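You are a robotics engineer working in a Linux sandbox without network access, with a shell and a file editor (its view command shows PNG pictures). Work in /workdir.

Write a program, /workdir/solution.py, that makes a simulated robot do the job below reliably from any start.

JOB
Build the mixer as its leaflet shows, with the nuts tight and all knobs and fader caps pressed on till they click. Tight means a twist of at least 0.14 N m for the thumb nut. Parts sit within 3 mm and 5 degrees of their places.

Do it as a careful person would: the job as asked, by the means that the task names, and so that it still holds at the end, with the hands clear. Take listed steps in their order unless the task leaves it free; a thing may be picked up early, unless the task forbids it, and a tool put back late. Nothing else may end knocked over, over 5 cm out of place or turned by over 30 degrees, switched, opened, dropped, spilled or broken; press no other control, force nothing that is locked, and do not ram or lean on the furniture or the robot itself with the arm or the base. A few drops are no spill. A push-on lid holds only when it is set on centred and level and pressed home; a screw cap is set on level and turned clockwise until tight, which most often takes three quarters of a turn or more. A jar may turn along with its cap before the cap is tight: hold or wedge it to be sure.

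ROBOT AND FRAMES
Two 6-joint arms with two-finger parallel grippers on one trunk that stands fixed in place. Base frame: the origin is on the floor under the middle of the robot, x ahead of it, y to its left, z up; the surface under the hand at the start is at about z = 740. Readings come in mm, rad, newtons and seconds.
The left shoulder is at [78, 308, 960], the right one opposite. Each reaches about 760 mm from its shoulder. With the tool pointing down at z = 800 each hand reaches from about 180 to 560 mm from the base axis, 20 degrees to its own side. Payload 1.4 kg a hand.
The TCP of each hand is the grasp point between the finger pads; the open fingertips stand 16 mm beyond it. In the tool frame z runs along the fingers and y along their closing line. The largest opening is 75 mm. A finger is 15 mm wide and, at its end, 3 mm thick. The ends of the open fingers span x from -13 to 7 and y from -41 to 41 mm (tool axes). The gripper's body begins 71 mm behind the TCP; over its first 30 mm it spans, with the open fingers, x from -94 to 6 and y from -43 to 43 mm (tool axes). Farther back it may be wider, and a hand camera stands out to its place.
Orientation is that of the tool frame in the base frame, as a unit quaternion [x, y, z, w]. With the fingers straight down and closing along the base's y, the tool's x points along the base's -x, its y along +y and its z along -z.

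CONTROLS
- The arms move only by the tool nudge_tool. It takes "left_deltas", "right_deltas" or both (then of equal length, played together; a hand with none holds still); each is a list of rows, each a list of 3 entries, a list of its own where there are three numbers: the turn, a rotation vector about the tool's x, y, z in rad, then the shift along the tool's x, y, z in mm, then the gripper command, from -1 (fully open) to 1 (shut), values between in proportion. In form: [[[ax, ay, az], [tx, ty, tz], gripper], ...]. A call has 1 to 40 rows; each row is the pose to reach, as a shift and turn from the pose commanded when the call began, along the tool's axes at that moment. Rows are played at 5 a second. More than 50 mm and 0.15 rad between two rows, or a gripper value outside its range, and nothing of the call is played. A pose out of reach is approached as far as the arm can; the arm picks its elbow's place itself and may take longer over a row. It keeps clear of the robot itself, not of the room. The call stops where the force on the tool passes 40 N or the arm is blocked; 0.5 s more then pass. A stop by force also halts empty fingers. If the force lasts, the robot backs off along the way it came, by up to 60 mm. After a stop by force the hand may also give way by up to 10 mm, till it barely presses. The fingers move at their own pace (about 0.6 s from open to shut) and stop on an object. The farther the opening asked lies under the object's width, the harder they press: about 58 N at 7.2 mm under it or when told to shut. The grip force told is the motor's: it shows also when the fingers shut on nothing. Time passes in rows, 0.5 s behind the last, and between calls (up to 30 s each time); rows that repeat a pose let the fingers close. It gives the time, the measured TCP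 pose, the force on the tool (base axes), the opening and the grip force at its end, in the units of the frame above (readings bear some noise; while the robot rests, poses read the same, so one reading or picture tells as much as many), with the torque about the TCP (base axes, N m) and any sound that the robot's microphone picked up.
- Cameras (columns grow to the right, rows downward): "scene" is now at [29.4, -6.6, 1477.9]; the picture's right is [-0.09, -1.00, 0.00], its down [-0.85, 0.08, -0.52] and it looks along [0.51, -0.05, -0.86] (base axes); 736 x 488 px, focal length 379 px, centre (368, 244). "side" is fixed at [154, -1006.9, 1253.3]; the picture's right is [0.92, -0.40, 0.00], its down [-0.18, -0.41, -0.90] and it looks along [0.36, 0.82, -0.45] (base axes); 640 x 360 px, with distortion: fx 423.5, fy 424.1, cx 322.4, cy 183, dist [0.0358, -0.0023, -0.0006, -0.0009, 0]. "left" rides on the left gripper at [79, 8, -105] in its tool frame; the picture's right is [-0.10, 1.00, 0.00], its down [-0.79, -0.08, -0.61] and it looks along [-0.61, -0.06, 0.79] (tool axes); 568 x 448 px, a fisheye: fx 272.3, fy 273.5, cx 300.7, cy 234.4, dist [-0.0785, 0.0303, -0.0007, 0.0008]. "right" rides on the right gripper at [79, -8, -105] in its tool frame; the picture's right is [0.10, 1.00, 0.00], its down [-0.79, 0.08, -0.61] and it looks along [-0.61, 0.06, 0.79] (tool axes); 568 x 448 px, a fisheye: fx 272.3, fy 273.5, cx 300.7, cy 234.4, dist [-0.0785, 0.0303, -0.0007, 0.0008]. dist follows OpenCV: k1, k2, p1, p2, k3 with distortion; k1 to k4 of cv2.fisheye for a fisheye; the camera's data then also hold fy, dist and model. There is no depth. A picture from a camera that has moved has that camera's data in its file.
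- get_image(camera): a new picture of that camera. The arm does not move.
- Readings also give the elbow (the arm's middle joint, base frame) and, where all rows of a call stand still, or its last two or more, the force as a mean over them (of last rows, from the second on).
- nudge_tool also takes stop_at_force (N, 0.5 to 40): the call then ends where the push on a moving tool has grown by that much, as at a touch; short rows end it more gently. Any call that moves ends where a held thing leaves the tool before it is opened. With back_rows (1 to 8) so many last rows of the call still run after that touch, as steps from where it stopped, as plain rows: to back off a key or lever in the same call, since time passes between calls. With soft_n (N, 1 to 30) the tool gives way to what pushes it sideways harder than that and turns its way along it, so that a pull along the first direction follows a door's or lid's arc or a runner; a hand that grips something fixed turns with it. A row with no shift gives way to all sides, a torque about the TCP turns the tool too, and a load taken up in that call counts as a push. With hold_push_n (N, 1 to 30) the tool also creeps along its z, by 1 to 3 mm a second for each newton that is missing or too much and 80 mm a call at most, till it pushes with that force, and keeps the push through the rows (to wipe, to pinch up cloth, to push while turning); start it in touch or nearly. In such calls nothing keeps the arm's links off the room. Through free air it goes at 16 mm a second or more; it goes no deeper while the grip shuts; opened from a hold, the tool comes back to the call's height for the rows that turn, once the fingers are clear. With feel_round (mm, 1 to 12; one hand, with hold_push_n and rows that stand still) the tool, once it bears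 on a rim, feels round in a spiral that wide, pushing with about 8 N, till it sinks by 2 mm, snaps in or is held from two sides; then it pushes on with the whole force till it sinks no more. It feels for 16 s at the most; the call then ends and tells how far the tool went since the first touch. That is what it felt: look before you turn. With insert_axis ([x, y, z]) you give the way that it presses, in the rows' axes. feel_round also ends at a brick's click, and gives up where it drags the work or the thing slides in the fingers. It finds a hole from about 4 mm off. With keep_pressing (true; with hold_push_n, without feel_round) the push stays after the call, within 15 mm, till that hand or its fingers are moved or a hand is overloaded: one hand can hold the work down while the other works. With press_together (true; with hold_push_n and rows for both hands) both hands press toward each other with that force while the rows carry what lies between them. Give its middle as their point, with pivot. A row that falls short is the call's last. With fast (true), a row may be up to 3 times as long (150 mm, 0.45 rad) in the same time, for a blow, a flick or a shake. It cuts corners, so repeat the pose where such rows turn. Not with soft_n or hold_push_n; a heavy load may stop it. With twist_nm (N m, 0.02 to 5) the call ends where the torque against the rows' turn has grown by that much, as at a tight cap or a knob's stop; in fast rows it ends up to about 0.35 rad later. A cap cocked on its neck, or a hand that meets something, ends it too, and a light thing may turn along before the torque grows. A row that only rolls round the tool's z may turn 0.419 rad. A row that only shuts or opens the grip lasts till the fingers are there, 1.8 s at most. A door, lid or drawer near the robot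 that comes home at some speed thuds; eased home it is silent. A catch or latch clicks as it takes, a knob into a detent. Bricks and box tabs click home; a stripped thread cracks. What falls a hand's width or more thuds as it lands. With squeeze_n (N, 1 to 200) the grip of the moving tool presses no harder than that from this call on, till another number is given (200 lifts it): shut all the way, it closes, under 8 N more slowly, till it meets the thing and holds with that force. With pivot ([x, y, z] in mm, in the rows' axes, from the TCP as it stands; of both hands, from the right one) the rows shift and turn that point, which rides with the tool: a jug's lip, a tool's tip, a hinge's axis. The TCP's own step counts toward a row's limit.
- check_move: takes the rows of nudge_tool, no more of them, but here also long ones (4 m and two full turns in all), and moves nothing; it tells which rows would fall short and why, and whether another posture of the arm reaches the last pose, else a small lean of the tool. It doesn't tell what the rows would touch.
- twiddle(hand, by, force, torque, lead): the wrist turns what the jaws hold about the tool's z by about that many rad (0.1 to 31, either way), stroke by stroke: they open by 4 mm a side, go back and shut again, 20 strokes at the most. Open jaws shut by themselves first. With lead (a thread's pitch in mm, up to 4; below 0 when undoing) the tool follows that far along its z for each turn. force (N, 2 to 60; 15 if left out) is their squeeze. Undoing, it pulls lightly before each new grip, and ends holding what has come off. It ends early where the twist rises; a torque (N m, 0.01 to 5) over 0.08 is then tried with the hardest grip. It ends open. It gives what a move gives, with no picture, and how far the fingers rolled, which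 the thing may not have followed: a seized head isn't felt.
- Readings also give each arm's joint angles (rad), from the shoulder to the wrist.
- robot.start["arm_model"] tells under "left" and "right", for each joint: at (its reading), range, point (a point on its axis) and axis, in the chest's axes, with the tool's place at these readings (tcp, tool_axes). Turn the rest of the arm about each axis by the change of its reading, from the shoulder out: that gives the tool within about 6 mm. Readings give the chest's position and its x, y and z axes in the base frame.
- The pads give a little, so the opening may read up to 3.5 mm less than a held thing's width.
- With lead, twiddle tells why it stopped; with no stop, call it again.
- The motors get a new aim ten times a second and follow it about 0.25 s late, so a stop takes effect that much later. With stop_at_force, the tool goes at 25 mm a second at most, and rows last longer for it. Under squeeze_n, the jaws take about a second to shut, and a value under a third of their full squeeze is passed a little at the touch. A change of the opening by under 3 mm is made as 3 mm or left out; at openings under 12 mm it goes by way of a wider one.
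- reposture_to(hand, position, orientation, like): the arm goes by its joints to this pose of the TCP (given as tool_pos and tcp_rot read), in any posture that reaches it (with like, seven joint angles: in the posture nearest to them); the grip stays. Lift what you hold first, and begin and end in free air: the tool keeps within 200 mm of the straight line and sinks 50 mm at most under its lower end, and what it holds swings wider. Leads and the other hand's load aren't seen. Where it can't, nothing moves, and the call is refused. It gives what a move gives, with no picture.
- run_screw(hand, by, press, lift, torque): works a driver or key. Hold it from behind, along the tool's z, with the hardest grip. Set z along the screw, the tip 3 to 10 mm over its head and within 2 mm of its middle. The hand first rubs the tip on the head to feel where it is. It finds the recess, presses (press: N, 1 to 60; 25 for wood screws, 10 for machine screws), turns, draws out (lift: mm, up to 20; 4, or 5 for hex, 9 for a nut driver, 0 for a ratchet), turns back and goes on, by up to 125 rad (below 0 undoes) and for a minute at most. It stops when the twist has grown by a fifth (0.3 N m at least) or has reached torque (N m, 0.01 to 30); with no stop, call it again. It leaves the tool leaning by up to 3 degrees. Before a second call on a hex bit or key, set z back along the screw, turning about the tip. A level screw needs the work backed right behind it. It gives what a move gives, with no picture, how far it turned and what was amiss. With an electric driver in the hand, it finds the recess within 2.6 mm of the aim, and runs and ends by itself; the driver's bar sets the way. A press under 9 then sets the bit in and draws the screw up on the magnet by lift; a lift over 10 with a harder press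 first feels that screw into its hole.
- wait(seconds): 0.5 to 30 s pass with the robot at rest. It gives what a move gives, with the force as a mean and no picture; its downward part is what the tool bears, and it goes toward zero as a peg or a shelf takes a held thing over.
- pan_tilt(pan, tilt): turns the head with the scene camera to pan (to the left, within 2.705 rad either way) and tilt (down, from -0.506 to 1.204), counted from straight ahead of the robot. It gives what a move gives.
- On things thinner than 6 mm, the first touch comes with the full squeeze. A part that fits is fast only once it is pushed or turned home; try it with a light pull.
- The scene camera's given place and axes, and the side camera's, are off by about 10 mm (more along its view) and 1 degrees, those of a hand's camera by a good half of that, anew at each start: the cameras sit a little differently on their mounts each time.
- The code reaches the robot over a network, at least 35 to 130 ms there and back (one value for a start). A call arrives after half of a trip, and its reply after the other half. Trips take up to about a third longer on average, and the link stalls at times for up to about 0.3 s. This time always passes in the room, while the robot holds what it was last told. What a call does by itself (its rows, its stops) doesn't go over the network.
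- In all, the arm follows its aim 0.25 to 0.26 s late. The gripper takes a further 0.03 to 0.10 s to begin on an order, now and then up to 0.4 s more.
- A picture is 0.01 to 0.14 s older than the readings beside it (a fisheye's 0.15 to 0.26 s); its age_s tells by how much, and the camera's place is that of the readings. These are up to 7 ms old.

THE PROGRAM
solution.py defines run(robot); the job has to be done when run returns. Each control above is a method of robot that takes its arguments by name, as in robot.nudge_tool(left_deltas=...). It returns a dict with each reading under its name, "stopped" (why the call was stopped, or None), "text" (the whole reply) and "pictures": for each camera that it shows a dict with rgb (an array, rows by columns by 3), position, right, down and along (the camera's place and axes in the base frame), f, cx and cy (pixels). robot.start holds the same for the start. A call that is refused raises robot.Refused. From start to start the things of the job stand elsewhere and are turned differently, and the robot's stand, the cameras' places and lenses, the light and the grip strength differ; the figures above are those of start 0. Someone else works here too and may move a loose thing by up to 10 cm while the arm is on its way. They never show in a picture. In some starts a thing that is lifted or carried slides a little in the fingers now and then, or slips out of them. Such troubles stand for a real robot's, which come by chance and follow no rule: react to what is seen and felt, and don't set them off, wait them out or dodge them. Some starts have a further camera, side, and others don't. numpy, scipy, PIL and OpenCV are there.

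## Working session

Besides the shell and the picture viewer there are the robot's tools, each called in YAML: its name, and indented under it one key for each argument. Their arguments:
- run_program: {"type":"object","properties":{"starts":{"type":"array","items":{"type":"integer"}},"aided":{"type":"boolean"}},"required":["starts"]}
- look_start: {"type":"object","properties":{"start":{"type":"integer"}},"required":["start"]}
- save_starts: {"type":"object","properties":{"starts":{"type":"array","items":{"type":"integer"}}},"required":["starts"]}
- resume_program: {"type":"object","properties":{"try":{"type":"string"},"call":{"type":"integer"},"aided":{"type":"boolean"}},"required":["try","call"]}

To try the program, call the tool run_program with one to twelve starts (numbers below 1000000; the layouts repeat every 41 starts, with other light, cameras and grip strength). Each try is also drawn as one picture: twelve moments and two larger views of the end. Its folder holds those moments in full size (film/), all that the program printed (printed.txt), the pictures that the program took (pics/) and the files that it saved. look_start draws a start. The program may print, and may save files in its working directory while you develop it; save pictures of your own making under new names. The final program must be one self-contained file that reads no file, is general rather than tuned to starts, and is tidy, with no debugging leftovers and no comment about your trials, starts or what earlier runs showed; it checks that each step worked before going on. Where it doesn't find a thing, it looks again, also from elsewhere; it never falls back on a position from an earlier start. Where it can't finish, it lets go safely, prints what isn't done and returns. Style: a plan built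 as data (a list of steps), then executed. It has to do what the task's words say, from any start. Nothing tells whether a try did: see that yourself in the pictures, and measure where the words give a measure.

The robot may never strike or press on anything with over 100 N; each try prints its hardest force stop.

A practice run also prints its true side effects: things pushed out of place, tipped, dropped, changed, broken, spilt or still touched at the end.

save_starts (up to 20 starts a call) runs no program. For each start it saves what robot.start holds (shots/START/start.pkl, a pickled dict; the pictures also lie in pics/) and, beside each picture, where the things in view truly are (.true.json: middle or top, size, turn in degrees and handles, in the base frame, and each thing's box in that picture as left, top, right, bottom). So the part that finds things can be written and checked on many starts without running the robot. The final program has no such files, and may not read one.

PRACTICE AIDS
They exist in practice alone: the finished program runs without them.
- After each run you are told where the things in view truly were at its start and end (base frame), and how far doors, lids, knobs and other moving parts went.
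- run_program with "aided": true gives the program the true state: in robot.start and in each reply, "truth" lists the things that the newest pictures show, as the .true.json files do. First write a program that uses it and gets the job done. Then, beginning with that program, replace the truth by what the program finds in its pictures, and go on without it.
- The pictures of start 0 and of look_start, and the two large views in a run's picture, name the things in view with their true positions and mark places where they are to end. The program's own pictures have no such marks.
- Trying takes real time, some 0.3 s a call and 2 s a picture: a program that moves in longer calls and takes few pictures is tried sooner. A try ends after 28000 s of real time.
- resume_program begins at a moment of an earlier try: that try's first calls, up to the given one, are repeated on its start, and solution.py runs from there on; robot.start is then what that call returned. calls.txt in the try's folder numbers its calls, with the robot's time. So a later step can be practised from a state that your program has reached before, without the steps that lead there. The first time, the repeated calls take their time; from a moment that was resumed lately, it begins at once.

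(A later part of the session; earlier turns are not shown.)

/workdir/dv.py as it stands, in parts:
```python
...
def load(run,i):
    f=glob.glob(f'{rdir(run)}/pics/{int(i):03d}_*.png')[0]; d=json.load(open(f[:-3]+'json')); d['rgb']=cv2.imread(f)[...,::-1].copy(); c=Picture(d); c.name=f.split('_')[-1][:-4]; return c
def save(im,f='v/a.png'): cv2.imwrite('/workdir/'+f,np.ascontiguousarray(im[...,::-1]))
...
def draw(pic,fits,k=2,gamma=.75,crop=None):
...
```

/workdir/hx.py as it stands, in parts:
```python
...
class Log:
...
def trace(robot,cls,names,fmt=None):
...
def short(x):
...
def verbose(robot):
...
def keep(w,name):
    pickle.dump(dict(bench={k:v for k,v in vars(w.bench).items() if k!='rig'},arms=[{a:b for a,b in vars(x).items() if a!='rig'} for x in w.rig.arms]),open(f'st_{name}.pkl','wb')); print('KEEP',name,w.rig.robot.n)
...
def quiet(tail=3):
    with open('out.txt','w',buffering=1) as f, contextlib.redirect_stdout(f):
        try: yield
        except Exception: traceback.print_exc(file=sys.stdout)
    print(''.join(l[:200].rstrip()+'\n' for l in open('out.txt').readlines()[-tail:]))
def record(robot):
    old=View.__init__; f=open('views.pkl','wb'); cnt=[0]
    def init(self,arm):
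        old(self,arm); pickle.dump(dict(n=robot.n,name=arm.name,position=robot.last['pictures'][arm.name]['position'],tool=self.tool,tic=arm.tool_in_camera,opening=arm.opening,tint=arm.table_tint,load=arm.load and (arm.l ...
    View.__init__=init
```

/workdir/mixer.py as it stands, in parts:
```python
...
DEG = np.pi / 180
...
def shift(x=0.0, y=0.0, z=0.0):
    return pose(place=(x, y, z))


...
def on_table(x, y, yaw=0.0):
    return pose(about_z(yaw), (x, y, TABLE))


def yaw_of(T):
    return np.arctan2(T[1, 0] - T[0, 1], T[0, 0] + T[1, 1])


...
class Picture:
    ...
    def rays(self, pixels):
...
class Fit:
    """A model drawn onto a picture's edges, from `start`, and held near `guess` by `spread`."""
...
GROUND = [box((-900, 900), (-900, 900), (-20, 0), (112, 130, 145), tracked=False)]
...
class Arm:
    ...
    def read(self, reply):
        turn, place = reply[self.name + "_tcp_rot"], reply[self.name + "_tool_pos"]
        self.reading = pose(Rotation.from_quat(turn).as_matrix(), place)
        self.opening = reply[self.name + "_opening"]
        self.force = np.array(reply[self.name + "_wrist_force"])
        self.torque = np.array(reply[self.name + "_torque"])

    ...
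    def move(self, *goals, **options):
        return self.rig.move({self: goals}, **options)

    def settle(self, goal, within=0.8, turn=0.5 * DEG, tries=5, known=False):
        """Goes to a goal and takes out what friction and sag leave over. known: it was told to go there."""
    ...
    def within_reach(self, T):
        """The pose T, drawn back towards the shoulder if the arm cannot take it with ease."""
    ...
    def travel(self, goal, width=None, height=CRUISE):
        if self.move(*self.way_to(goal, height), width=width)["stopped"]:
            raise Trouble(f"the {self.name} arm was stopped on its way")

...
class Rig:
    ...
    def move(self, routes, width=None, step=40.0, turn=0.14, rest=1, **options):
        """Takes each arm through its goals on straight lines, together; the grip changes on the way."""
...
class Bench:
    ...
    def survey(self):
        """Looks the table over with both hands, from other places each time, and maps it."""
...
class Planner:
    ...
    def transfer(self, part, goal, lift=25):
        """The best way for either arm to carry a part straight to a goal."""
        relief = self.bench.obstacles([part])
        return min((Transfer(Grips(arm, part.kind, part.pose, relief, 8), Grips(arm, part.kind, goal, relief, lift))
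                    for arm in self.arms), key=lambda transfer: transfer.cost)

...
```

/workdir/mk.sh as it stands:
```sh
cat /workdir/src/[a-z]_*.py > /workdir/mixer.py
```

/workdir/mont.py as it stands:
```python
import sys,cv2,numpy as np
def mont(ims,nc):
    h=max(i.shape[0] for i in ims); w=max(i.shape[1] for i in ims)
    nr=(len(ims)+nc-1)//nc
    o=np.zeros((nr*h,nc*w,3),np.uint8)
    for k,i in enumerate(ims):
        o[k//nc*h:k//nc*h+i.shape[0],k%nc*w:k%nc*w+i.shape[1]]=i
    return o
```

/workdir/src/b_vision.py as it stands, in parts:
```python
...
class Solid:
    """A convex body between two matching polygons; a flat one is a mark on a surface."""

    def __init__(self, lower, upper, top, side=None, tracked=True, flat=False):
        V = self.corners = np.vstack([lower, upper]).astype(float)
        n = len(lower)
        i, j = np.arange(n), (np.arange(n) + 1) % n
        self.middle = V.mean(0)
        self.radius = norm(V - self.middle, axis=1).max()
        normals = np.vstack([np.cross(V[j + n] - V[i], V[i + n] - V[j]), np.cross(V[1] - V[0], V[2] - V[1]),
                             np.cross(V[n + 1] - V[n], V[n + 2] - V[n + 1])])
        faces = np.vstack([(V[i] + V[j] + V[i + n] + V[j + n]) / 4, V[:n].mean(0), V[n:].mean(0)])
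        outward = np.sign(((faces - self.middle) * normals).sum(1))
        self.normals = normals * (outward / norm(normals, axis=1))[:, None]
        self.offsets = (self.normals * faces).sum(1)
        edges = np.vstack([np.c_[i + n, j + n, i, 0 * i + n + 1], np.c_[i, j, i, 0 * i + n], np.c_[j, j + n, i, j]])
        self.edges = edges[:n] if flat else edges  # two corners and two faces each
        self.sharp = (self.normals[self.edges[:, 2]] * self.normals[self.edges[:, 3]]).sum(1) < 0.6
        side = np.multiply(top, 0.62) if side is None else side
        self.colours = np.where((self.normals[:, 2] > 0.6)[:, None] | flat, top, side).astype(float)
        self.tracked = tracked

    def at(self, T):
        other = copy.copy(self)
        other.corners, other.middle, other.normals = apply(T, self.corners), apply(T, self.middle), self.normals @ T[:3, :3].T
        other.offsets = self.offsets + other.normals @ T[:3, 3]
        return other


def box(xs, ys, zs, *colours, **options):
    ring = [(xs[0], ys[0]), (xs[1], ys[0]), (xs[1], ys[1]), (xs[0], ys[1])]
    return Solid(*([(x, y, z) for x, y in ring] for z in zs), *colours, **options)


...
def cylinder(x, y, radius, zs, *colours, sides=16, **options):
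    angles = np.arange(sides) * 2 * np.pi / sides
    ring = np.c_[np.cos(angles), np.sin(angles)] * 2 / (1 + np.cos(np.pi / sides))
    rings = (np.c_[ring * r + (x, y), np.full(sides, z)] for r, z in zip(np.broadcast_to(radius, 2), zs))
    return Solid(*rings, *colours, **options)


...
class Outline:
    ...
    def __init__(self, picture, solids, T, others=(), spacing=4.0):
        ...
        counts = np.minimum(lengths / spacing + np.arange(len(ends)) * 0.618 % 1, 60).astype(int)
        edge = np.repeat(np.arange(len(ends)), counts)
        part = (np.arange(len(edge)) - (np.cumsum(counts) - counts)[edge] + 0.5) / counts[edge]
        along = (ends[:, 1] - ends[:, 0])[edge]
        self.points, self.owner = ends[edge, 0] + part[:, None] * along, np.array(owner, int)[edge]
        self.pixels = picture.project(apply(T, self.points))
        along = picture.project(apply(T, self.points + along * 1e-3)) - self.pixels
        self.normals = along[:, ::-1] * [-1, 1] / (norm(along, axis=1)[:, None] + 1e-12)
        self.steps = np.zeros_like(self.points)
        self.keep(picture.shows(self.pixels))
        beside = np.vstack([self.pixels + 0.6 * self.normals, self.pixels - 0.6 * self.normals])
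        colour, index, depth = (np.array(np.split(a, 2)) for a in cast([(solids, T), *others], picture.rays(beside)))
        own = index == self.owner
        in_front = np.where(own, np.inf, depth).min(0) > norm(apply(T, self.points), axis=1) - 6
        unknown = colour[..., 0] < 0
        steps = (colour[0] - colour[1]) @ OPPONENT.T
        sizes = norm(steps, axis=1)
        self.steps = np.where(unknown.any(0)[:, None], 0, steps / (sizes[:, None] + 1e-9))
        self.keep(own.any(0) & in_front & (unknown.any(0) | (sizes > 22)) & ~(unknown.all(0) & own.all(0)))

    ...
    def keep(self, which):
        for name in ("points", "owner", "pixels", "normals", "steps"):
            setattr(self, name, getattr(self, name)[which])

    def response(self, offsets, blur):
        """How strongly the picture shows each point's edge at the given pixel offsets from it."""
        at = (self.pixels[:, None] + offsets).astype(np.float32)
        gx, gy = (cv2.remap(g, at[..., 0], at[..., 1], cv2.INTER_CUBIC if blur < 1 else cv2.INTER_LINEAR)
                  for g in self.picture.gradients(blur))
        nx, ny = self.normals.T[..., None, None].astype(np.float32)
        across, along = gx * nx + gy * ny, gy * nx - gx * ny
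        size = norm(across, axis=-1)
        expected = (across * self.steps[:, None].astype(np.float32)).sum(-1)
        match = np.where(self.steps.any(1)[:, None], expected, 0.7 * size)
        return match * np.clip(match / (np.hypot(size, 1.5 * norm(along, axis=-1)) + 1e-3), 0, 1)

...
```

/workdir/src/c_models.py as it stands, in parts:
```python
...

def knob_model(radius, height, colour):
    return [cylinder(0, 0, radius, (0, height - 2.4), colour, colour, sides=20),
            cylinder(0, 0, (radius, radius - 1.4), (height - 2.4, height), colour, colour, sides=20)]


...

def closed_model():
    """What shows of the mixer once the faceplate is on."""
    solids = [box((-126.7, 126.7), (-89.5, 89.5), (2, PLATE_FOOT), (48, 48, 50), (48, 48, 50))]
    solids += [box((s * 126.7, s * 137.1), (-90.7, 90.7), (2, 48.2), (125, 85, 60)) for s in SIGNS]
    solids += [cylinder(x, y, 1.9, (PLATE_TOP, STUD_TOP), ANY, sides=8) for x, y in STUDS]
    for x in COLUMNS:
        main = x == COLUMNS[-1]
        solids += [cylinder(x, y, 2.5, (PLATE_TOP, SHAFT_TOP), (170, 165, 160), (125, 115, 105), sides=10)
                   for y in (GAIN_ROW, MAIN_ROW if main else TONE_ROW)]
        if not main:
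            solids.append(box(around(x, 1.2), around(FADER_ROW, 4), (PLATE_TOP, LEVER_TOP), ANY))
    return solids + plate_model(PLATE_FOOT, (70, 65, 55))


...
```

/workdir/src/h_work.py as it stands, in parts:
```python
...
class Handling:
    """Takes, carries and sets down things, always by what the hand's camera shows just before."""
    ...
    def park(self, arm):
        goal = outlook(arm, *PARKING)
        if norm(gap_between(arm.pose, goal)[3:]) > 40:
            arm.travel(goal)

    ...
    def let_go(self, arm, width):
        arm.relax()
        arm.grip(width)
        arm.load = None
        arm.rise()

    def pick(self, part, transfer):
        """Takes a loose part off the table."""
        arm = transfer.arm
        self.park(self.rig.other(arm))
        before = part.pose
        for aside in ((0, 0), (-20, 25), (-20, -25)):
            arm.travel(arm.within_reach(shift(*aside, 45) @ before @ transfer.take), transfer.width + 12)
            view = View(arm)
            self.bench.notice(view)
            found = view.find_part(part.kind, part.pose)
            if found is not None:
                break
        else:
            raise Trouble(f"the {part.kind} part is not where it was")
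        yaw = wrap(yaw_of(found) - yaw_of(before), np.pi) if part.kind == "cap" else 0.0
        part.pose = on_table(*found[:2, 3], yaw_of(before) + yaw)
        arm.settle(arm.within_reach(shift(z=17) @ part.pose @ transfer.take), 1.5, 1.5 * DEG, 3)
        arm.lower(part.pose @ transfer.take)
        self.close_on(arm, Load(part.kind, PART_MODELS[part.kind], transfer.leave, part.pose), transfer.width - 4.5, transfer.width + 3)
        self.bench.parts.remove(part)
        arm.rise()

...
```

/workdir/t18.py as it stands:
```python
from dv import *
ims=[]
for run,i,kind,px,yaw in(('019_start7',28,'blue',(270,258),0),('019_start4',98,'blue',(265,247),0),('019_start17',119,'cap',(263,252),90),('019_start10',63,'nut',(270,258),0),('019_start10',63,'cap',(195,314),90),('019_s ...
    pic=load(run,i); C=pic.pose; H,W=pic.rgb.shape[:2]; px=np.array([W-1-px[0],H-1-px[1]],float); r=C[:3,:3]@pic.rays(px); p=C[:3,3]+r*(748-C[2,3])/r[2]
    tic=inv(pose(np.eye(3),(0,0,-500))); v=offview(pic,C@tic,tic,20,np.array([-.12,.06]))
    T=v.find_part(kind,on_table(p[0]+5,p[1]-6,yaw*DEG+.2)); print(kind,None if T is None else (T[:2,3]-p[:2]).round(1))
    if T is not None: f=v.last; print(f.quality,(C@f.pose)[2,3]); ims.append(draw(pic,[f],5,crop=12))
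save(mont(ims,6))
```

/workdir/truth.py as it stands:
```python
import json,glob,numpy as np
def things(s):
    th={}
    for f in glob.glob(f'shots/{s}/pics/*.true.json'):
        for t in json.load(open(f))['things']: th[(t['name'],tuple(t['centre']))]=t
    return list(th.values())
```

View /workdir/v/a.png

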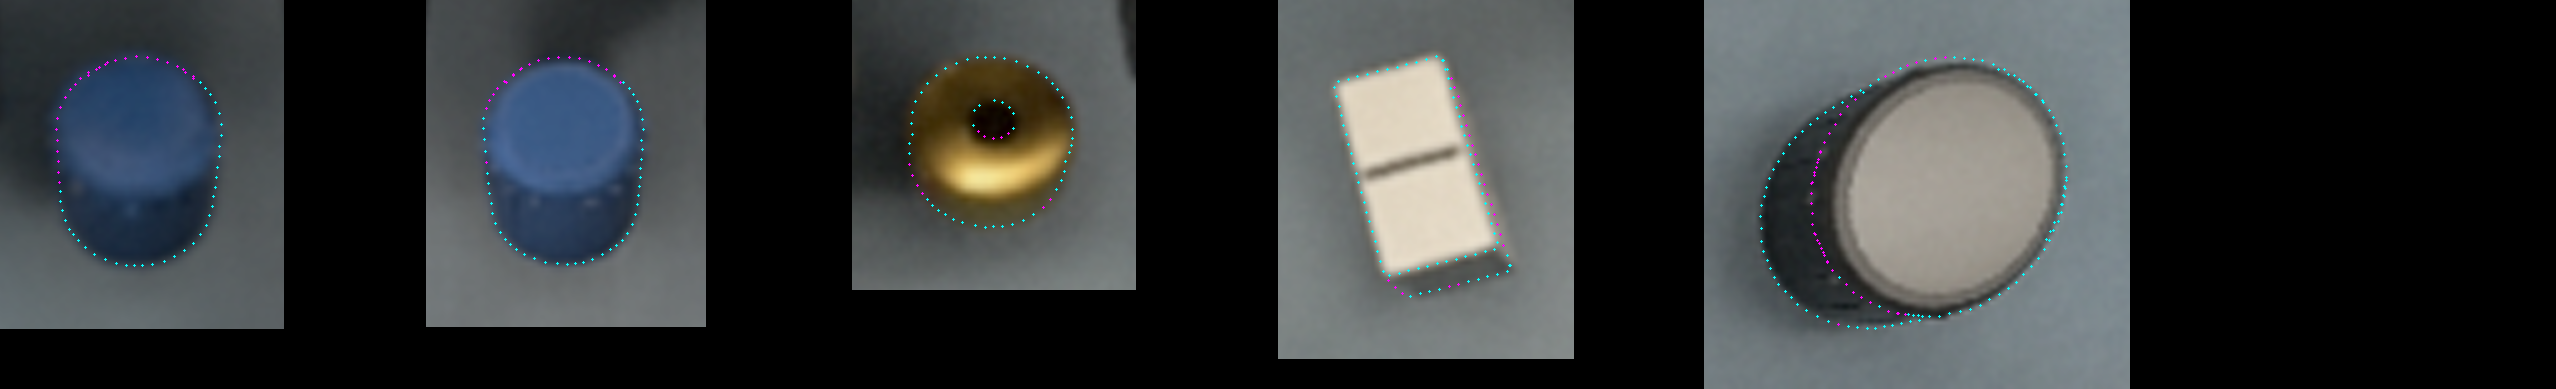

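```bash
cd /workdir; python3 - <<'E'
p='src/b_vision.py'; s=open(p).read()
s=s.replace('''        expected = (across * self.steps[:, None].astype(np.float32)).sum(-1)
        match = np.where(self.steps.any(1)[:, None], expected, 0.7 * size)
''','''        terms = across * self.steps[:, None].astype(np.float32)
        hue = terms[..., 1] + terms[..., 2]
        expected = hue + np.where(self.vivid[:, None], np.minimum(0.7 * abs(across[..., 0]), 2 * hue), terms[..., 0])
        match = np.where(self.steps.any(1)[:, None], expected, 0.7 * size)
''')
s=s.replace('''        self.steps = np.zeros_like(self.points)
''','''        self.steps, self.vivid = np.zeros_like(self.points), np.array([solid.vivid for solid in solids])[self.owner]
''')
s=s.replace('''        self.steps = np.where(unknown.any(0)[:, None], 0, steps / (sizes[:, None] + 1e-9))
''','''        steps[self.vivid, 0] = 0
        self.steps = np.where(unknown.any(0)[:, None], 0, steps / (norm(steps, axis=1)[:, None] + 1e-9))
''')
s=s.replace('''("points", "owner", "pixels", "normals", "steps")''','''("points", "owner", "pixels", "normals", "steps", "vivid")''')
s=s.replace('''    """A convex body between two matching polygons; a flat one is a mark on a surface."""

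    def __init__(self, lower, upper, top, side=None, tracked=True, flat=False):''','''    """A convex body between two matching polygons. flat: a mark on a surface; vivid: known by its hue alone."""

    def __init__(self, lower, upper, top, side=None, tracked=True, flat=False, vivid=False):''')
s=s.replace("        self.tracked = tracked\n","        self.tracked, self.vivid = tracked, vivid\n")
open(p,'w').write(s)
p='src/c_models.py'; s=open(p).read()
a=s.index("def knob_model"); b=s.index("def closed_model")
s=s[:a]+'''def round_model(profile, colour, vivid=True):
    """A turned part from its (radius, height) steps."""
    return [cylinder(0, 0, *zip(a, b), colour, colour, sides=20, vivid=vivid) for a, b in zip(profile, profile[1:])]


KNOB = ((8.5, 0), (8.5, 15.6), (7.1, 18))
PART_MODELS = {
    "nut": round_model(((7, 0), (9.4, 3.7), (9.4, 11.3), (3, 13)), (150, 115, 30))
    + [cylinder(0, 0, 2.5, (13, 13.02), (40, 28, 8), flat=True)],
    "red": round_model(KNOB, (140, 30, 28)),
    "blue": round_model(KNOB, (35, 65, 140)),
    "yellow": round_model(KNOB, (160, 125, 20)),
    "black": round_model(((14, 0), (14, 15.6), (12.6, 18)), (30, 30, 32), vivid=False),
    "cap": [box((-6.6, 6.6), (-11.9, 11.9), (0, 12.4), (215, 205, 195), (85, 85, 85)),
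            box((-6.4, 6.4), (-0.6, 0.6), (12.4, 12.42), (60, 55, 50), flat=True)],
}


'''+s[b:]
open(p,'w').write(s)
E
sh mk.sh; python3 t18.py
```

```text
blue [0.1 0.5]
0.9076923076923077 743.2118919474908
blue [ 0.6 -0.7]
0.9682539682539683 742.7397022899661
cap None
nut [-0.2  0.1]
0.8181818181818182 736.1038054330947
cap [-0.4  0.1]
0.7622950819672131 726.0076516144622
black [-2.3 -0.2]
0.9134615384615384 730.4453581606832
```

View /workdir/v/a.png

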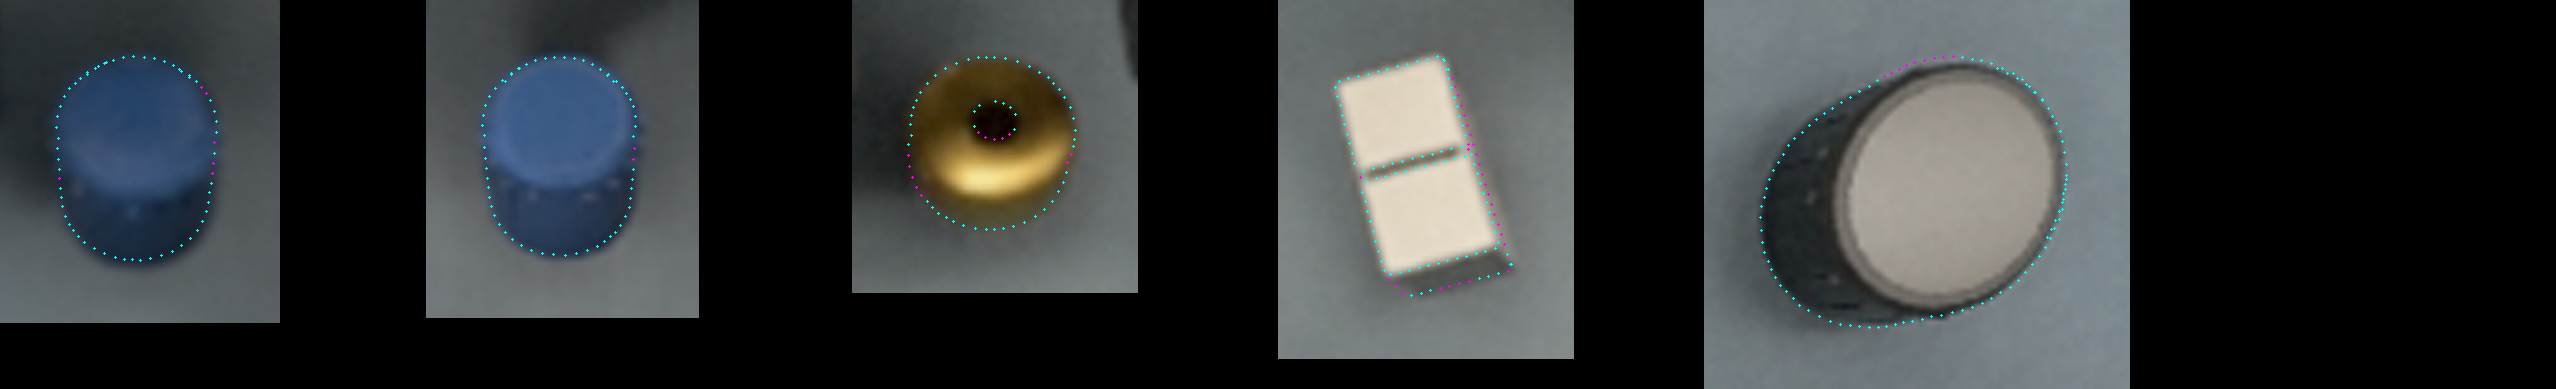

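```bash
cd /workdir; cat > t19.py <<'E'
from dv import *
pic=load('019_start17',119); C=pic.pose; H,W=pic.rgb.shape[:2]; px=np.array([W-1-263,H-1-252],float); r=C[:3,:3]@pic.rays(px); p=C[:3,3]+r*(738-C[2,3])/r[2]
ims=[]
for yaw in (90,):
    f=Fit(pic,PART_MODELS['cap']+GROUND,inv(C)@shift(z=-9)@on_table(p[0],p[1],yaw*DEG),(1e-3,1e-3,.5,20,20,6),reaches=(5,3,2,2),spacing=2.); print(f.quality,(C@f.pose)[:3,3],yaw_of(C@f.pose)/DEG)
    ims.append(draw(pic,[f],8,gamma=.5,crop=12))
print(pic.rgb[int(px[1])-22:int(px[1])+24:3,int(px[0])].T, pic.rgb[int(px[1]),int(px[0])-18:int(px[0])+18:3].T)
save(mont(ims,6))
E
python3 t19.py
```

```text
0.3008849557522124 [ 557.3  -148.1   737.79] 91.59556145925016
[[58 47 38 43 48 73 57 58 58 58 53 53 56 54 57 68]
 [64 52 41 47 52 74 53 55 54 54 50 52 53 50 54 68]
 [67 53 39 45 51 70 46 48 47 45 44 45 46 43 46 66]] [[49 47 46 58 59 57 59 59 61 58 46 48]
 [55 53 49 57 57 53 56 56 57 55 50 53]
 [57 55 49 49 47 47 48 47 48 49 50 53]]
```

View /workdir/v/a.png

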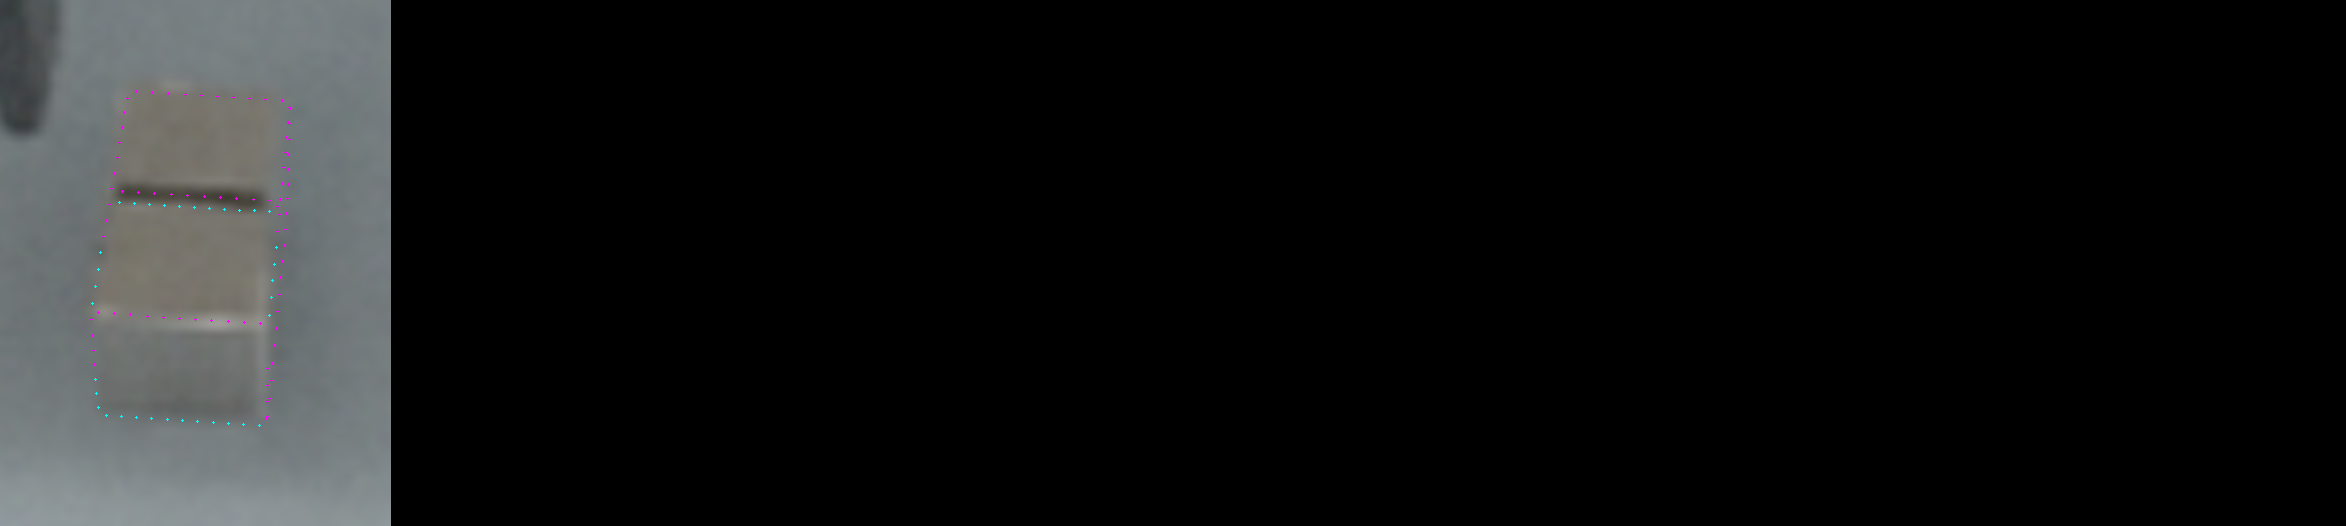

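```bash
cd /workdir; python3 - <<'E'
p='src/h_work.py'; s=open(p).read()
s=s.replace('''        for aside in ((0, 0), (-20, 25), (-20, -25)):
            arm.travel(arm.within_reach(shift(*aside, 45) @ before @ transfer.take), transfer.width + 12)
''','''        for aside in ((0, 0, 45), (-20, 50, 85), (-20, -50, 85)):
            arm.travel(arm.within_reach(shift(*aside) @ before @ transfer.take), transfer.width + 12)
''')
s=s.replace('''        arm.settle(arm.within_reach(shift(z=17) @ part.pose @ transfer.take), 1.5, 1.5 * DEG, 3)
''','''        over = arm.within_reach(shift(z=17) @ part.pose @ transfer.take)
        arm.move(arm.within_reach(shift(z=aside[2]) @ part.pose @ transfer.take), over)
        arm.settle(over, 1.5, 1.5 * DEG, 3, known=True)
''')
open(p,'w').write(s)
E
cat > solution.py <<'E'
import sys; sys.path.insert(0,'/workdir')
from hx import *
def run(robot):
  with quiet():
    robot=Log(robot); verbose(robot); record(robot)
    trace(robot,Handling,'hover close_on pick set_down drag_case fit_card slide_in take_plate carry_plate leave_plate lay_plate'.split())
    w=Handling(robot); w.bench.survey(); print(*[short(p) for p in w.bench.parts])
    def again(f,*a):
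        for k in range(3):
            try: return f(*a)
            except Trouble as e:
                print('TROUBLE',e)
                if k==2 or any(x.load and x.opening>.3 for x in w.rig.arms): raise
                for x in w.rig.arms: w.let_go(x,30)
                w.bench.survey(); print(*[short(p) for p in w.bench.parts])
    again(w.place_case)
    for k in range(4): again(w.fit_card,k)
    keep(w,'cards')
    again(w.fit_plate)
    for a in w.rig.arms: w.park(a)
    keep(w,'plate')
E
sh mk.sh; python3 -c "import hx"
```

```text
(no output)
```

run_program:
  starts: [7,10,4,17]
  aided: true

```text
start 7: the program ran to its end; ended at 487 s after 408 calls; force stops 0; side effects: mx plate is still touched; picture: runs/020_start7/film.png
truly, at the start (base frame, mm): mixer case middle [596.0, 14.0, 770.0], turned -89.0 degrees; channel card middle [579.0, 363.0, 776.0], turned -92.0 degrees; channel card middle [574.0, 231.0, 776.0], turned -92.0 degrees; channel card middle [578.0, 319.0, 776.0], turned -92.0 degrees; main card middle [576.0, 275.0, 776.0], turned -92.0 degrees; faceplate middle [744.0, -406.0, 758.0], turned -95.0 degrees; thumb nut middle [454.0, 222.0, 746.0], turned -88.0 degrees; thumb nut middle [401.0, 208.0, 746.0], turned 56.0 degrees; thumb nut middle [452.0, -88.0, 746.0], turned 82.0 degrees; thumb nut middle [475.0, -354.0, 746.0], turned 153.0 degrees; red knob middle [382.0, 113.0, 749.0], turned -2.0 degrees; red knob middle [380.0, 261.0, 749.0], turned 33.0 degrees; red knob middle [402.0, -167.0, 749.0], turned -149.0 degrees; blue knob middle [697.0, 328.0, 749.0], turned -92.0 degrees; blue knob middle [500.0, -158.0, 749.0], turned -164.0 degrees; blue knob middle [429.0, 103.0, 749.0], turned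 170.0 degrees
truly, at the end (base frame, mm): mixer case middle [437.0, 3.0, 770.0], turned -90.0 degrees; channel card middle [437.0, 72.0, 778.0], turned -90.0 degrees; channel card middle [437.0, -20.0, 778.0], turned -90.0 degrees; channel card middle [437.0, 26.0, 778.0], turned -90.0 degrees; main card middle [437.0, -66.0, 778.0], turned -90.0 degrees; faceplate middle [511.0, -116.0, 837.0], turned -90.0 degrees; thumb nut middle [454.0, 222.0, 746.0], turned -88.0 degrees; thumb nut middle [401.0, 208.0, 746.0], turned 56.0 degrees; thumb nut middle [391.0, -227.0, 746.0], turned 67.0 degrees; thumb nut middle [475.0, -354.0, 746.0], turned 153.0 degrees; red knob middle [372.0, 325.0, 749.0], turned 28.0 degrees; red knob middle [380.0, 261.0, 749.0], turned 33.0 degrees; red knob middle [402.0, -167.0, 749.0], turned -149.0 degrees; blue knob middle [697.0, 328.0, 749.0], turned -92.0 degrees; blue knob middle [500.0, -158.0, 749.0], turned -164.0 degrees; blue knob middle [371.0, 385.0, 749.0], turned -175.0 degrees
  File "/workdir/mixer.py", line 1609, in lay_plate
    raise Trouble("the faceplate does not go over the shafts")
mixer.Trouble: the faceplate does not go over the shafts

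start 10: the program ran to its end; ended at 331 s after 214 calls; force stops 3, the hardest at 41 N; side effects: none; picture: runs/020_start10/film.png
truly, at the start (base frame, mm): mixer case middle [622.0, 4.0, 770.0], turned 76.0 degrees; channel card middle [627.0, 383.0, 776.0], turned -75.0 degrees; channel card middle [661.0, 255.0, 776.0], turned -75.0 degrees; channel card middle [639.0, 340.0, 776.0], turned -75.0 degrees; main card middle [650.0, 298.0, 776.0], turned -75.0 degrees; faceplate middle [673.0, -339.0, 758.0], turned -117.0 degrees; thumb nut middle [406.0, 168.0, 746.0], turned -79.0 degrees; thumb nut middle [463.0, 183.0, 746.0], turned -93.0 degrees; thumb nut middle [499.0, -210.0, 746.0], turned 146.0 degrees; thumb nut middle [501.0, -269.0, 746.0], turned -100.0 degrees; red knob middle [375.0, 292.0, 749.0], turned -67.0 degrees; red knob middle [508.0, 349.0, 749.0], turned -15.0 degrees; red knob middle [508.0, -319.0, 749.0], turned 105.0 degrees; blue knob middle [507.0, 429.0, 749.0], turned 22.0 degrees; blue knob middle [492.0, -382.0, 749.0], turned -76.0 degrees; blue knob middle [523.0, 476.0, 749.0], turned -145.0 degrees
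truly, at the end (base frame, mm): mixer case middle [482.0, 16.0, 770.0], turned 40.0 degrees; channel card middle [627.0, 383.0, 776.0], turned -75.0 degrees; channel card middle [661.0, 255.0, 776.0], turned -75.0 degrees; channel card middle [639.0, 340.0, 776.0], turned -75.0 degrees; main card middle [650.0, 298.0, 776.0], turned -75.0 degrees; faceplate middle [673.0, -339.0, 758.0], turned -117.0 degrees; thumb nut middle [406.0, 168.0, 746.0], turned -79.0 degrees; thumb nut middle [424.0, 298.0, 746.0], turned -137.0 degrees; thumb nut middle [499.0, -210.0, 746.0], turned 146.0 degrees; thumb nut middle [501.0, -269.0, 746.0], turned -100.0 degrees; red knob middle [375.0, 292.0, 749.0], turned -67.0 degrees; red knob middle [508.0, 349.0, 749.0], turned -15.0 degrees; red knob middle [508.0, -319.0, 749.0], turned 105.0 degrees; blue knob middle [507.0, 429.0, 749.0], turned 22.0 degrees; blue knob middle [492.0, -382.0, 749.0], turned -76.0 degrees; blue knob middle [523.0, 476.0, 749.0], turned -145.0 degrees
  File "/workdir/mixer.py", line 1481, in drag_case
    raise Trouble("the case stuck on its way")
mixer.Trouble: the case stuck on its way

start 4: the program ran to its end; ended at 469 s after 310 calls; force stops 0; side effects: mx plate is still touched; picture: runs/020_start4/film.png
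truly, at the start (base frame, mm): mixer case middle [675.0, -14.0, 770.0], turned -95.0 degrees; channel card middle [650.0, 355.0, 776.0], turned -89.0 degrees; channel card middle [653.0, 223.0, 776.0], turned -89.0 degrees; channel card middle [651.0, 311.0, 776.0], turned -89.0 degrees; main card middle [652.0, 267.0, 776.0], turned -89.0 degrees; faceplate middle [760.0, -406.0, 758.0], turned 40.0 degrees; thumb nut middle [444.0, 172.0, 746.0], turned -15.0 degrees; thumb nut middle [479.0, 123.0, 746.0], turned 175.0 degrees; thumb nut middle [439.0, 23.0, 746.0], turned 36.0 degrees; thumb nut middle [451.0, -285.0, 746.0], turned 57.0 degrees; red knob middle [427.0, 128.0, 749.0], turned 143.0 degrees; red knob middle [532.0, 392.0, 749.0], turned 116.0 degrees; red knob middle [493.0, -247.0, 749.0], turned -136.0 degrees; blue knob middle [440.0, -162.0, 749.0], turned 127.0 degrees; blue knob middle [521.0, -59.0, 749.0], turned -40.0 degrees; blue knob middle [444.0, -49.0, 749.0], turned 83.0 degrees
truly, at the end (base frame, mm): mixer case middle [507.0, 1.0, 770.0], turned -90.0 degrees; channel card middle [508.0, 70.0, 778.0], turned -90.0 degrees; channel card middle [507.0, -22.0, 778.0], turned -90.0 degrees; channel card middle [508.0, 24.0, 778.0], turned -90.0 degrees; main card middle [508.0, -68.0, 778.0], turned -90.0 degrees; faceplate middle [517.0, -76.0, 831.0], turned -81.0 degrees; thumb nut middle [444.0, 172.0, 746.0], turned -15.0 degrees; thumb nut middle [485.0, 206.0, 746.0], turned -140.0 degrees; thumb nut middle [441.0, -229.0, 746.0], turned 37.0 degrees; thumb nut middle [451.0, -285.0, 746.0], turned 57.0 degrees; red knob middle [424.0, 312.0, 749.0], turned 158.0 degrees; red knob middle [532.0, 392.0, 749.0], turned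 116.0 degrees; red knob middle [493.0, -247.0, 749.0], turned -136.0 degrees; blue knob middle [440.0, -162.0, 749.0], turned 127.0 degrees; blue knob middle [419.0, 370.0, 749.0], turned 4.0 degrees; blue knob middle [487.0, -185.0, 749.0], turned 82.0 degrees
  File "/workdir/mixer.py", line 1584, in watch
    raise Trouble("the faceplate is not to be seen over the case")
mixer.Trouble: the faceplate is not to be seen over the case

start 17: the program ran to its end; ended at 394 s after 265 calls; force stops 0; side effects: none; picture: runs/020_start17/film.png
truly, at the start (base frame, mm): mixer case middle [559.0, 60.0, 770.0], turned -91.0 degrees; channel card middle [546.0, 378.0, 776.0], turned -92.0 degrees; channel card middle [542.0, 246.0, 776.0], turned -92.0 degrees; channel card middle [544.0, 334.0, 776.0], turned -92.0 degrees; main card middle [543.0, 290.0, 776.0], turned -92.0 degrees; faceplate middle [632.0, -354.0, 758.0], turned -172.0 degrees; thumb nut middle [389.0, 369.0, 746.0], turned -126.0 degrees; thumb nut middle [570.0, 433.0, 746.0], turned -171.0 degrees; thumb nut middle [417.0, -314.0, 746.0], turned 88.0 degrees; thumb nut middle [460.0, -378.0, 746.0], turned 3.0 degrees; red knob middle [627.0, 451.0, 749.0], turned -26.0 degrees; red knob middle [423.0, 148.0, 749.0], turned 76.0 degrees; red knob middle [421.0, -84.0, 749.0], turned 105.0 degrees; blue knob middle [425.0, 84.0, 749.0], turned 39.0 degrees; blue knob middle [645.0, -167.0, 749.0], turned -52.0 degrees; blue knob middle [384.0, -98.0, 749.0], turned -172.0 degrees
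truly, at the end (base frame, mm): mixer case middle [464.0, 6.0, 770.0], turned -85.0 degrees; channel card middle [458.0, 75.0, 778.0], turned -85.0 degrees; channel card middle [467.0, -16.0, 778.0], turned -85.0 degrees; channel card middle [462.0, 29.0, 778.0], turned -85.0 degrees; main card middle [471.0, -63.0, 778.0], turned -84.0 degrees; faceplate middle [464.0, 7.0, 808.0], turned -84.0 degrees; thumb nut middle [389.0, 369.0, 746.0], turned -126.0 degrees; thumb nut middle [570.0, 433.0, 746.0], turned -171.0 degrees; thumb nut middle [417.0, -314.0, 746.0], turned 88.0 degrees; thumb nut middle [460.0, -378.0, 746.0], turned 3.0 degrees; red knob middle [627.0, 451.0, 749.0], turned -26.0 degrees; red knob middle [388.0, 276.0, 749.0], turned 150.0 degrees; red knob middle [391.0, -187.0, 749.0], turned 45.0 degrees; blue knob middle [417.0, 320.0, 749.0], turned 114.0 degrees; blue knob middle [645.0, -167.0, 749.0], turned -52.0 degrees; blue knob middle [479.0, -190.0, 749.0], turned 173.0 degrees
closed 0.97 [ 0.12 -0.15 -0.07  0.11  0.35  0.01]
[229-263] lay_plate R(op28.2) (111.0,-30.8,21.0;0.0) path35>(446.7,8.0,740.0;-84.4) ->
KEEP plate 265
```

```bash
cd /workdir; cat > o.sh <<'E'
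#!/bin/sh
# o.sh run [pattern to drop]
grep -v '^  File\|^    [a-z]\+[.( ]*[(=:]\|~~\|\^^\|^Traceback\|^    raise\|^    try\|^    [a-z_.]*(' runs/$1*/out.txt | grep -v "${2:-XXXX}" | cut -c1-${3:-190}
E
chmod +x o.sh; ./o.sh 020_start7 'see \|hover\|pick\|set_down\|close_on' | tail -52; echo; ./o.sh 020_start4 'see \|hover\|pick\|set_down' | tail -22
```

```text
plate 0.73 [ -1.44   1.63   0.84 119.4   74.96  79.72]
    #361  right hand out of reach, approached as far as the arm can: row 1 (row 1: the arm would meet the other arm; short by 33.0 mm and 0.035 rad)
    #362  right hand out of reach, approached as far as the arm can: row 1 (row 1: the arm would meet the other arm; short by 33.0 mm and 0.035 rad)
    #363  right hand out of reach, approached as far as the arm can: row 1 (row 1: the arm would meet the other arm; short by 33.0 mm and 0.035 rad)
    #364  right hand out of reach, approached as far as the arm can: row 1 (row 1: the arm would meet the other arm; short by 35.0 mm and 0.035 rad)
plate 0.73 [ -1.47   1.62   0.8  119.48  75.09  79.66]
    #366  right hand out of reach, approached as far as the arm can: row 1 (row 1: the arm would meet the other arm; short by 32.0 mm and 0.035 rad)
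    #367  right hand out of reach, approached as far as the arm can: row 1 (row 1: the arm would meet the other arm; short by 34.0 mm and 0.035 rad)
    #368  right hand out of reach, approached as far as the arm can: row 1 (row 1: the arm would meet the other arm; short by 33.0 mm and 0.035 rad)
    #369  right hand out of reach, approached as far as the arm can: row 1 (row 1: the arm would meet the other arm; short by 34.0 mm and 0.035 rad)
plate 0.73 [ -1.59   1.61   0.81 119.11  74.88  79.88]
    #371  right hand out of reach, approached as far as the arm can: row 1 (row 1: the arm would meet the other arm; short by 35.0 mm and 0.035 rad)
    #372  right hand out of reach, approached as far as the arm can: row 1 (row 1: the arm would meet the other arm; short by 32.0 mm and 0.035 rad)
    #373  right hand out of reach, approached as far as the arm can: row 1 (row 1: the arm would meet the other arm; short by 33.0 mm and 0.035 rad)
    #374  right hand out of reach, approached as far as the arm can: row 1 (row 1: the arm would meet the other arm; short by 34.0 mm and 0.035 rad)
plate 0.72 [ -1.53   1.6    0.85 119.61  75.29  79.59]
    #376  right hand out of reach, approached as far as the arm can: row 2 (row 2: the arm would meet the other arm; short by 5.0 mm and 0.0 rad)
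plate 0.73 [ -1.57   1.6    0.87 119.33  75.11  79.75]
    #378  right hand out of reach, approached as far as the arm can: row 1 (row 1: the arm would meet the other arm; short by 4.0 mm and 0.0 rad)
plate 0.72 [ -1.58   1.59   0.84 119.51  75.18  79.65]
    #380  right hand out of reach, approached as far as the arm can: row 1 (row 1: the arm would meet the other arm; short by 34.0 mm and 0.035 rad)
    #381  right hand out of reach, approached as far as the arm can: row 1 (row 1: the arm would meet the other arm; short by 34.0 mm and 0.035 rad)
    #382  right hand out of reach, approached as far as the arm can: row 1 (row 1: the arm would meet the other arm; short by 33.0 mm and 0.035 rad)
    #383  right hand out of reach, approached as far as the arm can: row 1 (row 1: the arm would meet the other arm; short by 34.0 mm and 0.035 rad)
plate 0.73 [ -1.57   1.58   0.84 119.67  75.28  79.55]
    #385  right hand out of reach, approached as far as the arm can: row 1 (row 1: the arm would meet the other arm; short by 33.0 mm and 0.035 rad)
    #386  right hand out of reach, approached as far as the arm can: row 1 (row 1: the arm would meet the other arm; short by 33.0 mm and 0.035 rad)
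    #387  right hand out of reach, approached as far as the arm can: row 1 (row 1: the arm would meet the other arm; short by 32.0 mm and 0.035 rad)
    #388  right hand out of reach, approached as far as the arm can: row 1 (row 1: the arm would meet the other arm; short by 34.0 mm and 0.035 rad)
plate 0.73 [ -1.57   1.57   0.84 119.63  75.23  79.55]
    #390  right hand out of reach, approached as far as the arm can: row 1 (row 1: the arm would meet the other arm; short by 32.0 mm and 0.035 rad)
    #391  right hand out of reach, approached as far as the arm can: row 1 (row 1: the arm would meet the other arm; short by 33.0 mm and 0.035 rad)
    #392  right hand out of reach, approached as far as the arm can: row 1 (row 1: the arm would meet the other arm; short by 34.0 mm and 0.035 rad)
    #393  right hand out of reach, approached as far as the arm can: row 1 (row 1: the arm would meet the other arm; short by 33.0 mm and 0.035 rad)
plate 0.73 [ -1.51   1.58   0.83 119.25  75.08  79.78]
    #395  right hand out of reach, approached as far as the arm can: row 1 (row 1: the arm would meet the other arm; short by 33.0 mm and 0.035 rad)
    #396  right hand out of reach, approached as far as the arm can: row 1 (row 1: the arm would meet the other arm; short by 34.0 mm and 0.035 rad)
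    #397  right hand out of reach, approached as far as the arm can: row 1 (row 1: the arm would meet the other arm; short by 34.0 mm and 0.035 rad)
    #398  right hand out of reach, approached as far as the arm can: row 1 (row 1: the arm would meet the other arm; short by 33.0 mm and 0.035 rad)
plate 0.74 [ -1.6    1.59   0.86 119.2   75.06  79.74]
    #400  right hand out of reach, approached as far as the arm can: row 1 (row 1: the arm would meet the other arm; short by 32.0 mm and 0.035 rad)
    #401  right hand out of reach, approached as far as the arm can: row 1 (row 1: the arm would meet the other arm; short by 35.0 mm and 0.035 rad)
    #402  right hand out of reach, approached as far as the arm can: row 1 (row 1: the arm would meet the other arm; short by 33.0 mm and 0.035 rad)
    #403  right hand out of reach, approached as far as the arm can: row 1 (row 1: the arm would meet the other arm; short by 34.0 mm and 0.035 rad)
plate 0.73 [ -1.68   1.57   0.87 119.04  74.93  79.83]
    #405  right hand out of reach, approached as far as the arm can: row 2 (row 2: the arm would meet the other arm; short by 5.0 mm and 0.0 rad)
plate 0.73 [ -1.64   1.58   0.9  119.06  74.99  79.84]
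    #407  right hand out of reach, approached as far as the arm can: row 1 (row 1: the arm would meet the other arm; short by 4.0 mm and 0.0 rad)
plate 0.72 [ -1.59   1.58   0.86 119.4   75.18  79.63]
[247-408] lay_plate RAISED Trouble('the faceplate does not go over the shafts')
TROUBLE the faceplate does not go over the shafts
mixer.Trouble: the faceplate does not go over the shafts

[174-190] slide_in L(op26.1) case (23.0,0.0,8.0;0.0) -> 
card 2 0.73 [-0.66 -0.18 -0.23  0.18 -1.34  0.54]
[166-191] fit_card 2 -> 
[198-199] close_on L(op1.0) card 0.40 4 -> 
[200-212] slide_in L(op26.0) case (69.0,0.0,8.0;0.0) -> 
card 3 0.69 [ 0.19 -1.44  0.1   0.97  1.02 -0.78]
[191-213] fit_card 3 -> 
KEEP cards 213
[214-251] take_plate RAISED Trouble('the hand does not come to rest over the plate')
TROUBLE the hand does not come to rest over the plate
nut(446,-233) nut(457,-288) blue(446,-165) red(498,-251) yellow(446,-398) nut(491,202) cap(464,254) blue(492,-189) nut(451,168) cap(487,-351) red(431,308) cap(577,-208) red(541,386) black(48
[287-288] close_on R(op7.6) plate 3 14 -> 
[279-288] take_plate R(op7.6) (-112.6,24.0,35.3;-10.6) (749.4,-420.2,740.0;37.4) 0.00 -> 
[288-289] carry_plate R(op7.5) path15>(660.0,-390.0,740.0;-15.0) 0.00 -> 
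[289-294] leave_plate R(op27.5) (660.0,-390.0,740.0;-15.0) -> 
[304-305] close_on R(op10.0) plate 3 14 -> 
[296-307] take_plate R(op10.2) (-111.0,-39.2,21.9;90.0) (663.8,-389.2,740.0;-14.5) 88.00 -> 
    #309  right hand out of reach, approached as far as the arm can: row 33 (row 33: the arm would meet the other arm; short by 3.0 mm and 0.017 rad)
[308-309] carry_plate R(op10.2) path36>(512.4,-3.9,740.0;-90.3) 88.00 -> 
[294-310] lay_plate RAISED Trouble('the faceplate is not to be seen over the case')
TROUBLE the faceplate is not to be seen over the case
mixer.Trouble: the faceplate is not to be seen over the case
```

```bash
cd /workdir; ./o.sh 020_start10 'see \|pick\|set_down\|close_on' 220| tail -32; echo;  ./o.sh 020_start17 'see \|hover\|pick\|set_down' | tail -24
```

```text
yellow(399,-190) cap(410,1) nut(406,166) cap(421,75) nut(462,178) nut(494,-276) nut(492,-216) red(500,-326) black(444,-166) cap(399,-69) red(511,344) red(375,290) blue(484,-388) blue(512,423) blue(529,471)
[94-99] hover L(op21.7) case (113.1,83.9,68.0;-104.8) 14 1.50 -> (619.9,-3.2,740.3;74.5)
[101-106] hover R(op22.4) case (-112.9,-69.1,69.4;-74.8) 14 1.50 -> (619.6,-1.4,740.8;74.9)
    #110 stopped in row 15 (left hand): the force on the tool passed its limit at 40 N (the readings are from after the stop); the commanded pose is now the me
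[93-115] drag_case RAISED Trouble('the case stuck on its way')
TROUBLE the case stuck on its way
nut(407,166) nut(494,-216) nut(496,-274) nut(426,294) red(502,-327) yellow(400,-189) cap(398,238) cap(458,236) red(511,344) red(376,291) black(385,-243) cap(387,-306) blue(486,-390) blue(512,423) blue(529,471)
[144-148] hover L(op22.0) case (108.4,83.5,68.6;-70.7) 14 1.50 -> (519.4,-1.4,739.8;70.6)
[149-155] hover R(op22.0) case (-113.8,-71.9,70.0;-55.7) 14 1.50 -> (517.3,-1.2,739.8;70.6)
    #159 stopped in row 6 (left hand): the force on the tool passed its limit at 40 N (the readings are from after the stop); the commanded pose is now the mea
[143-164] drag_case RAISED Trouble('the case stuck on its way')
TROUBLE the case stuck on its way
yellow(400,-190) nut(426,296) cap(399,238) cap(458,236) nut(493,-217) nut(496,-277) red(502,-327) black(387,-244) cap(386,-305) nut(406,165) red(512,344) blue(484,-390) red(376,290) blue(512,424) blue(529,472)
[193-198] hover L(op22.0) case (112.0,82.1,69.9;-99.4) 14 1.50 -> (517.5,-4.3,740.6;69.3)
[199-205] hover R(op22.0) case (-113.9,-71.9,70.0;-54.4) 14 1.50 -> (518.3,-3.4,740.3;69.1)
    #209 stopped in row 19 (left hand): the force on the tool passed its limit at 41 N (the readings are from after the stop); the commanded pose is now the me
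[192-214] drag_case RAISED Trouble('the case stuck on its way')
TROUBLE the case stuck on its way
mixer.Trouble: the case stuck on its way

card 1 0.74 [-0.23 -1.36  0.01  0.81 -0.11 -0.1 ]
[159-188] fit_card 1 -> 
[194-195] close_on L(op9.2) card 6 13 -> 
[196-206] slide_in L(op26.2) case (23.0,0.0,8.0;0.0) -> 
card 2 0.73 [-0.29 -1.24  0.1   0.67  0.22 -0.22]
[188-207] fit_card 2 -> 
[213-214] close_on L(op1.0) card 0.40 4 -> 
[215-228] slide_in L(op25.8) case (69.0,0.0,8.0;0.0) -> 
card 3 0.74 [-0.21 -1.8   0.02  1.09  0.09 -0.38]
[207-229] fit_card 3 -> 
KEEP cards 229
[235-236] close_on R(op9.9) plate 3 14 -> 
[230-238] take_plate R(op10.2) (111.0,-30.8,21.0;0.0) (616.5,-352.4,740.0;-171.5) 88.00 -> 
[239-240] carry_plate R(op10.2) path35>(446.7,8.0,740.0;-84.4) 88.00 -> 
plate 0.98 [-0.08 -2.3  -0.38  9.75 -0.21 80.29]
plate 0.98 [-1.11 -0.31  0.11  1.27 -1.14 70.1 ]
plate 0.98 [-0.06 -0.22 -0.14 -0.23 -0.92 73.23]
plate 0.99 [ 0.07 -0.22  0.18 -0.55 -0.32 73.11]
plate 0.98 [ 0.14 -0.2   0.14 -0.59 -0.19 64.78]
plate 0.95 [ 0.06 -0.13  0.12 -0.1  -0.34 54.  ]
plate 0.96 [ 0.2  -0.02  0.12 -0.22  0.25 50.65]
closed 0.97 [ 0.12 -0.15 -0.07  0.11  0.35  0.01]
[229-263] lay_plate R(op28.2) (111.0,-30.8,21.0;0.0) path35>(446.7,8.0,740.0;-84.4) -> 
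KEEP plate 265
```

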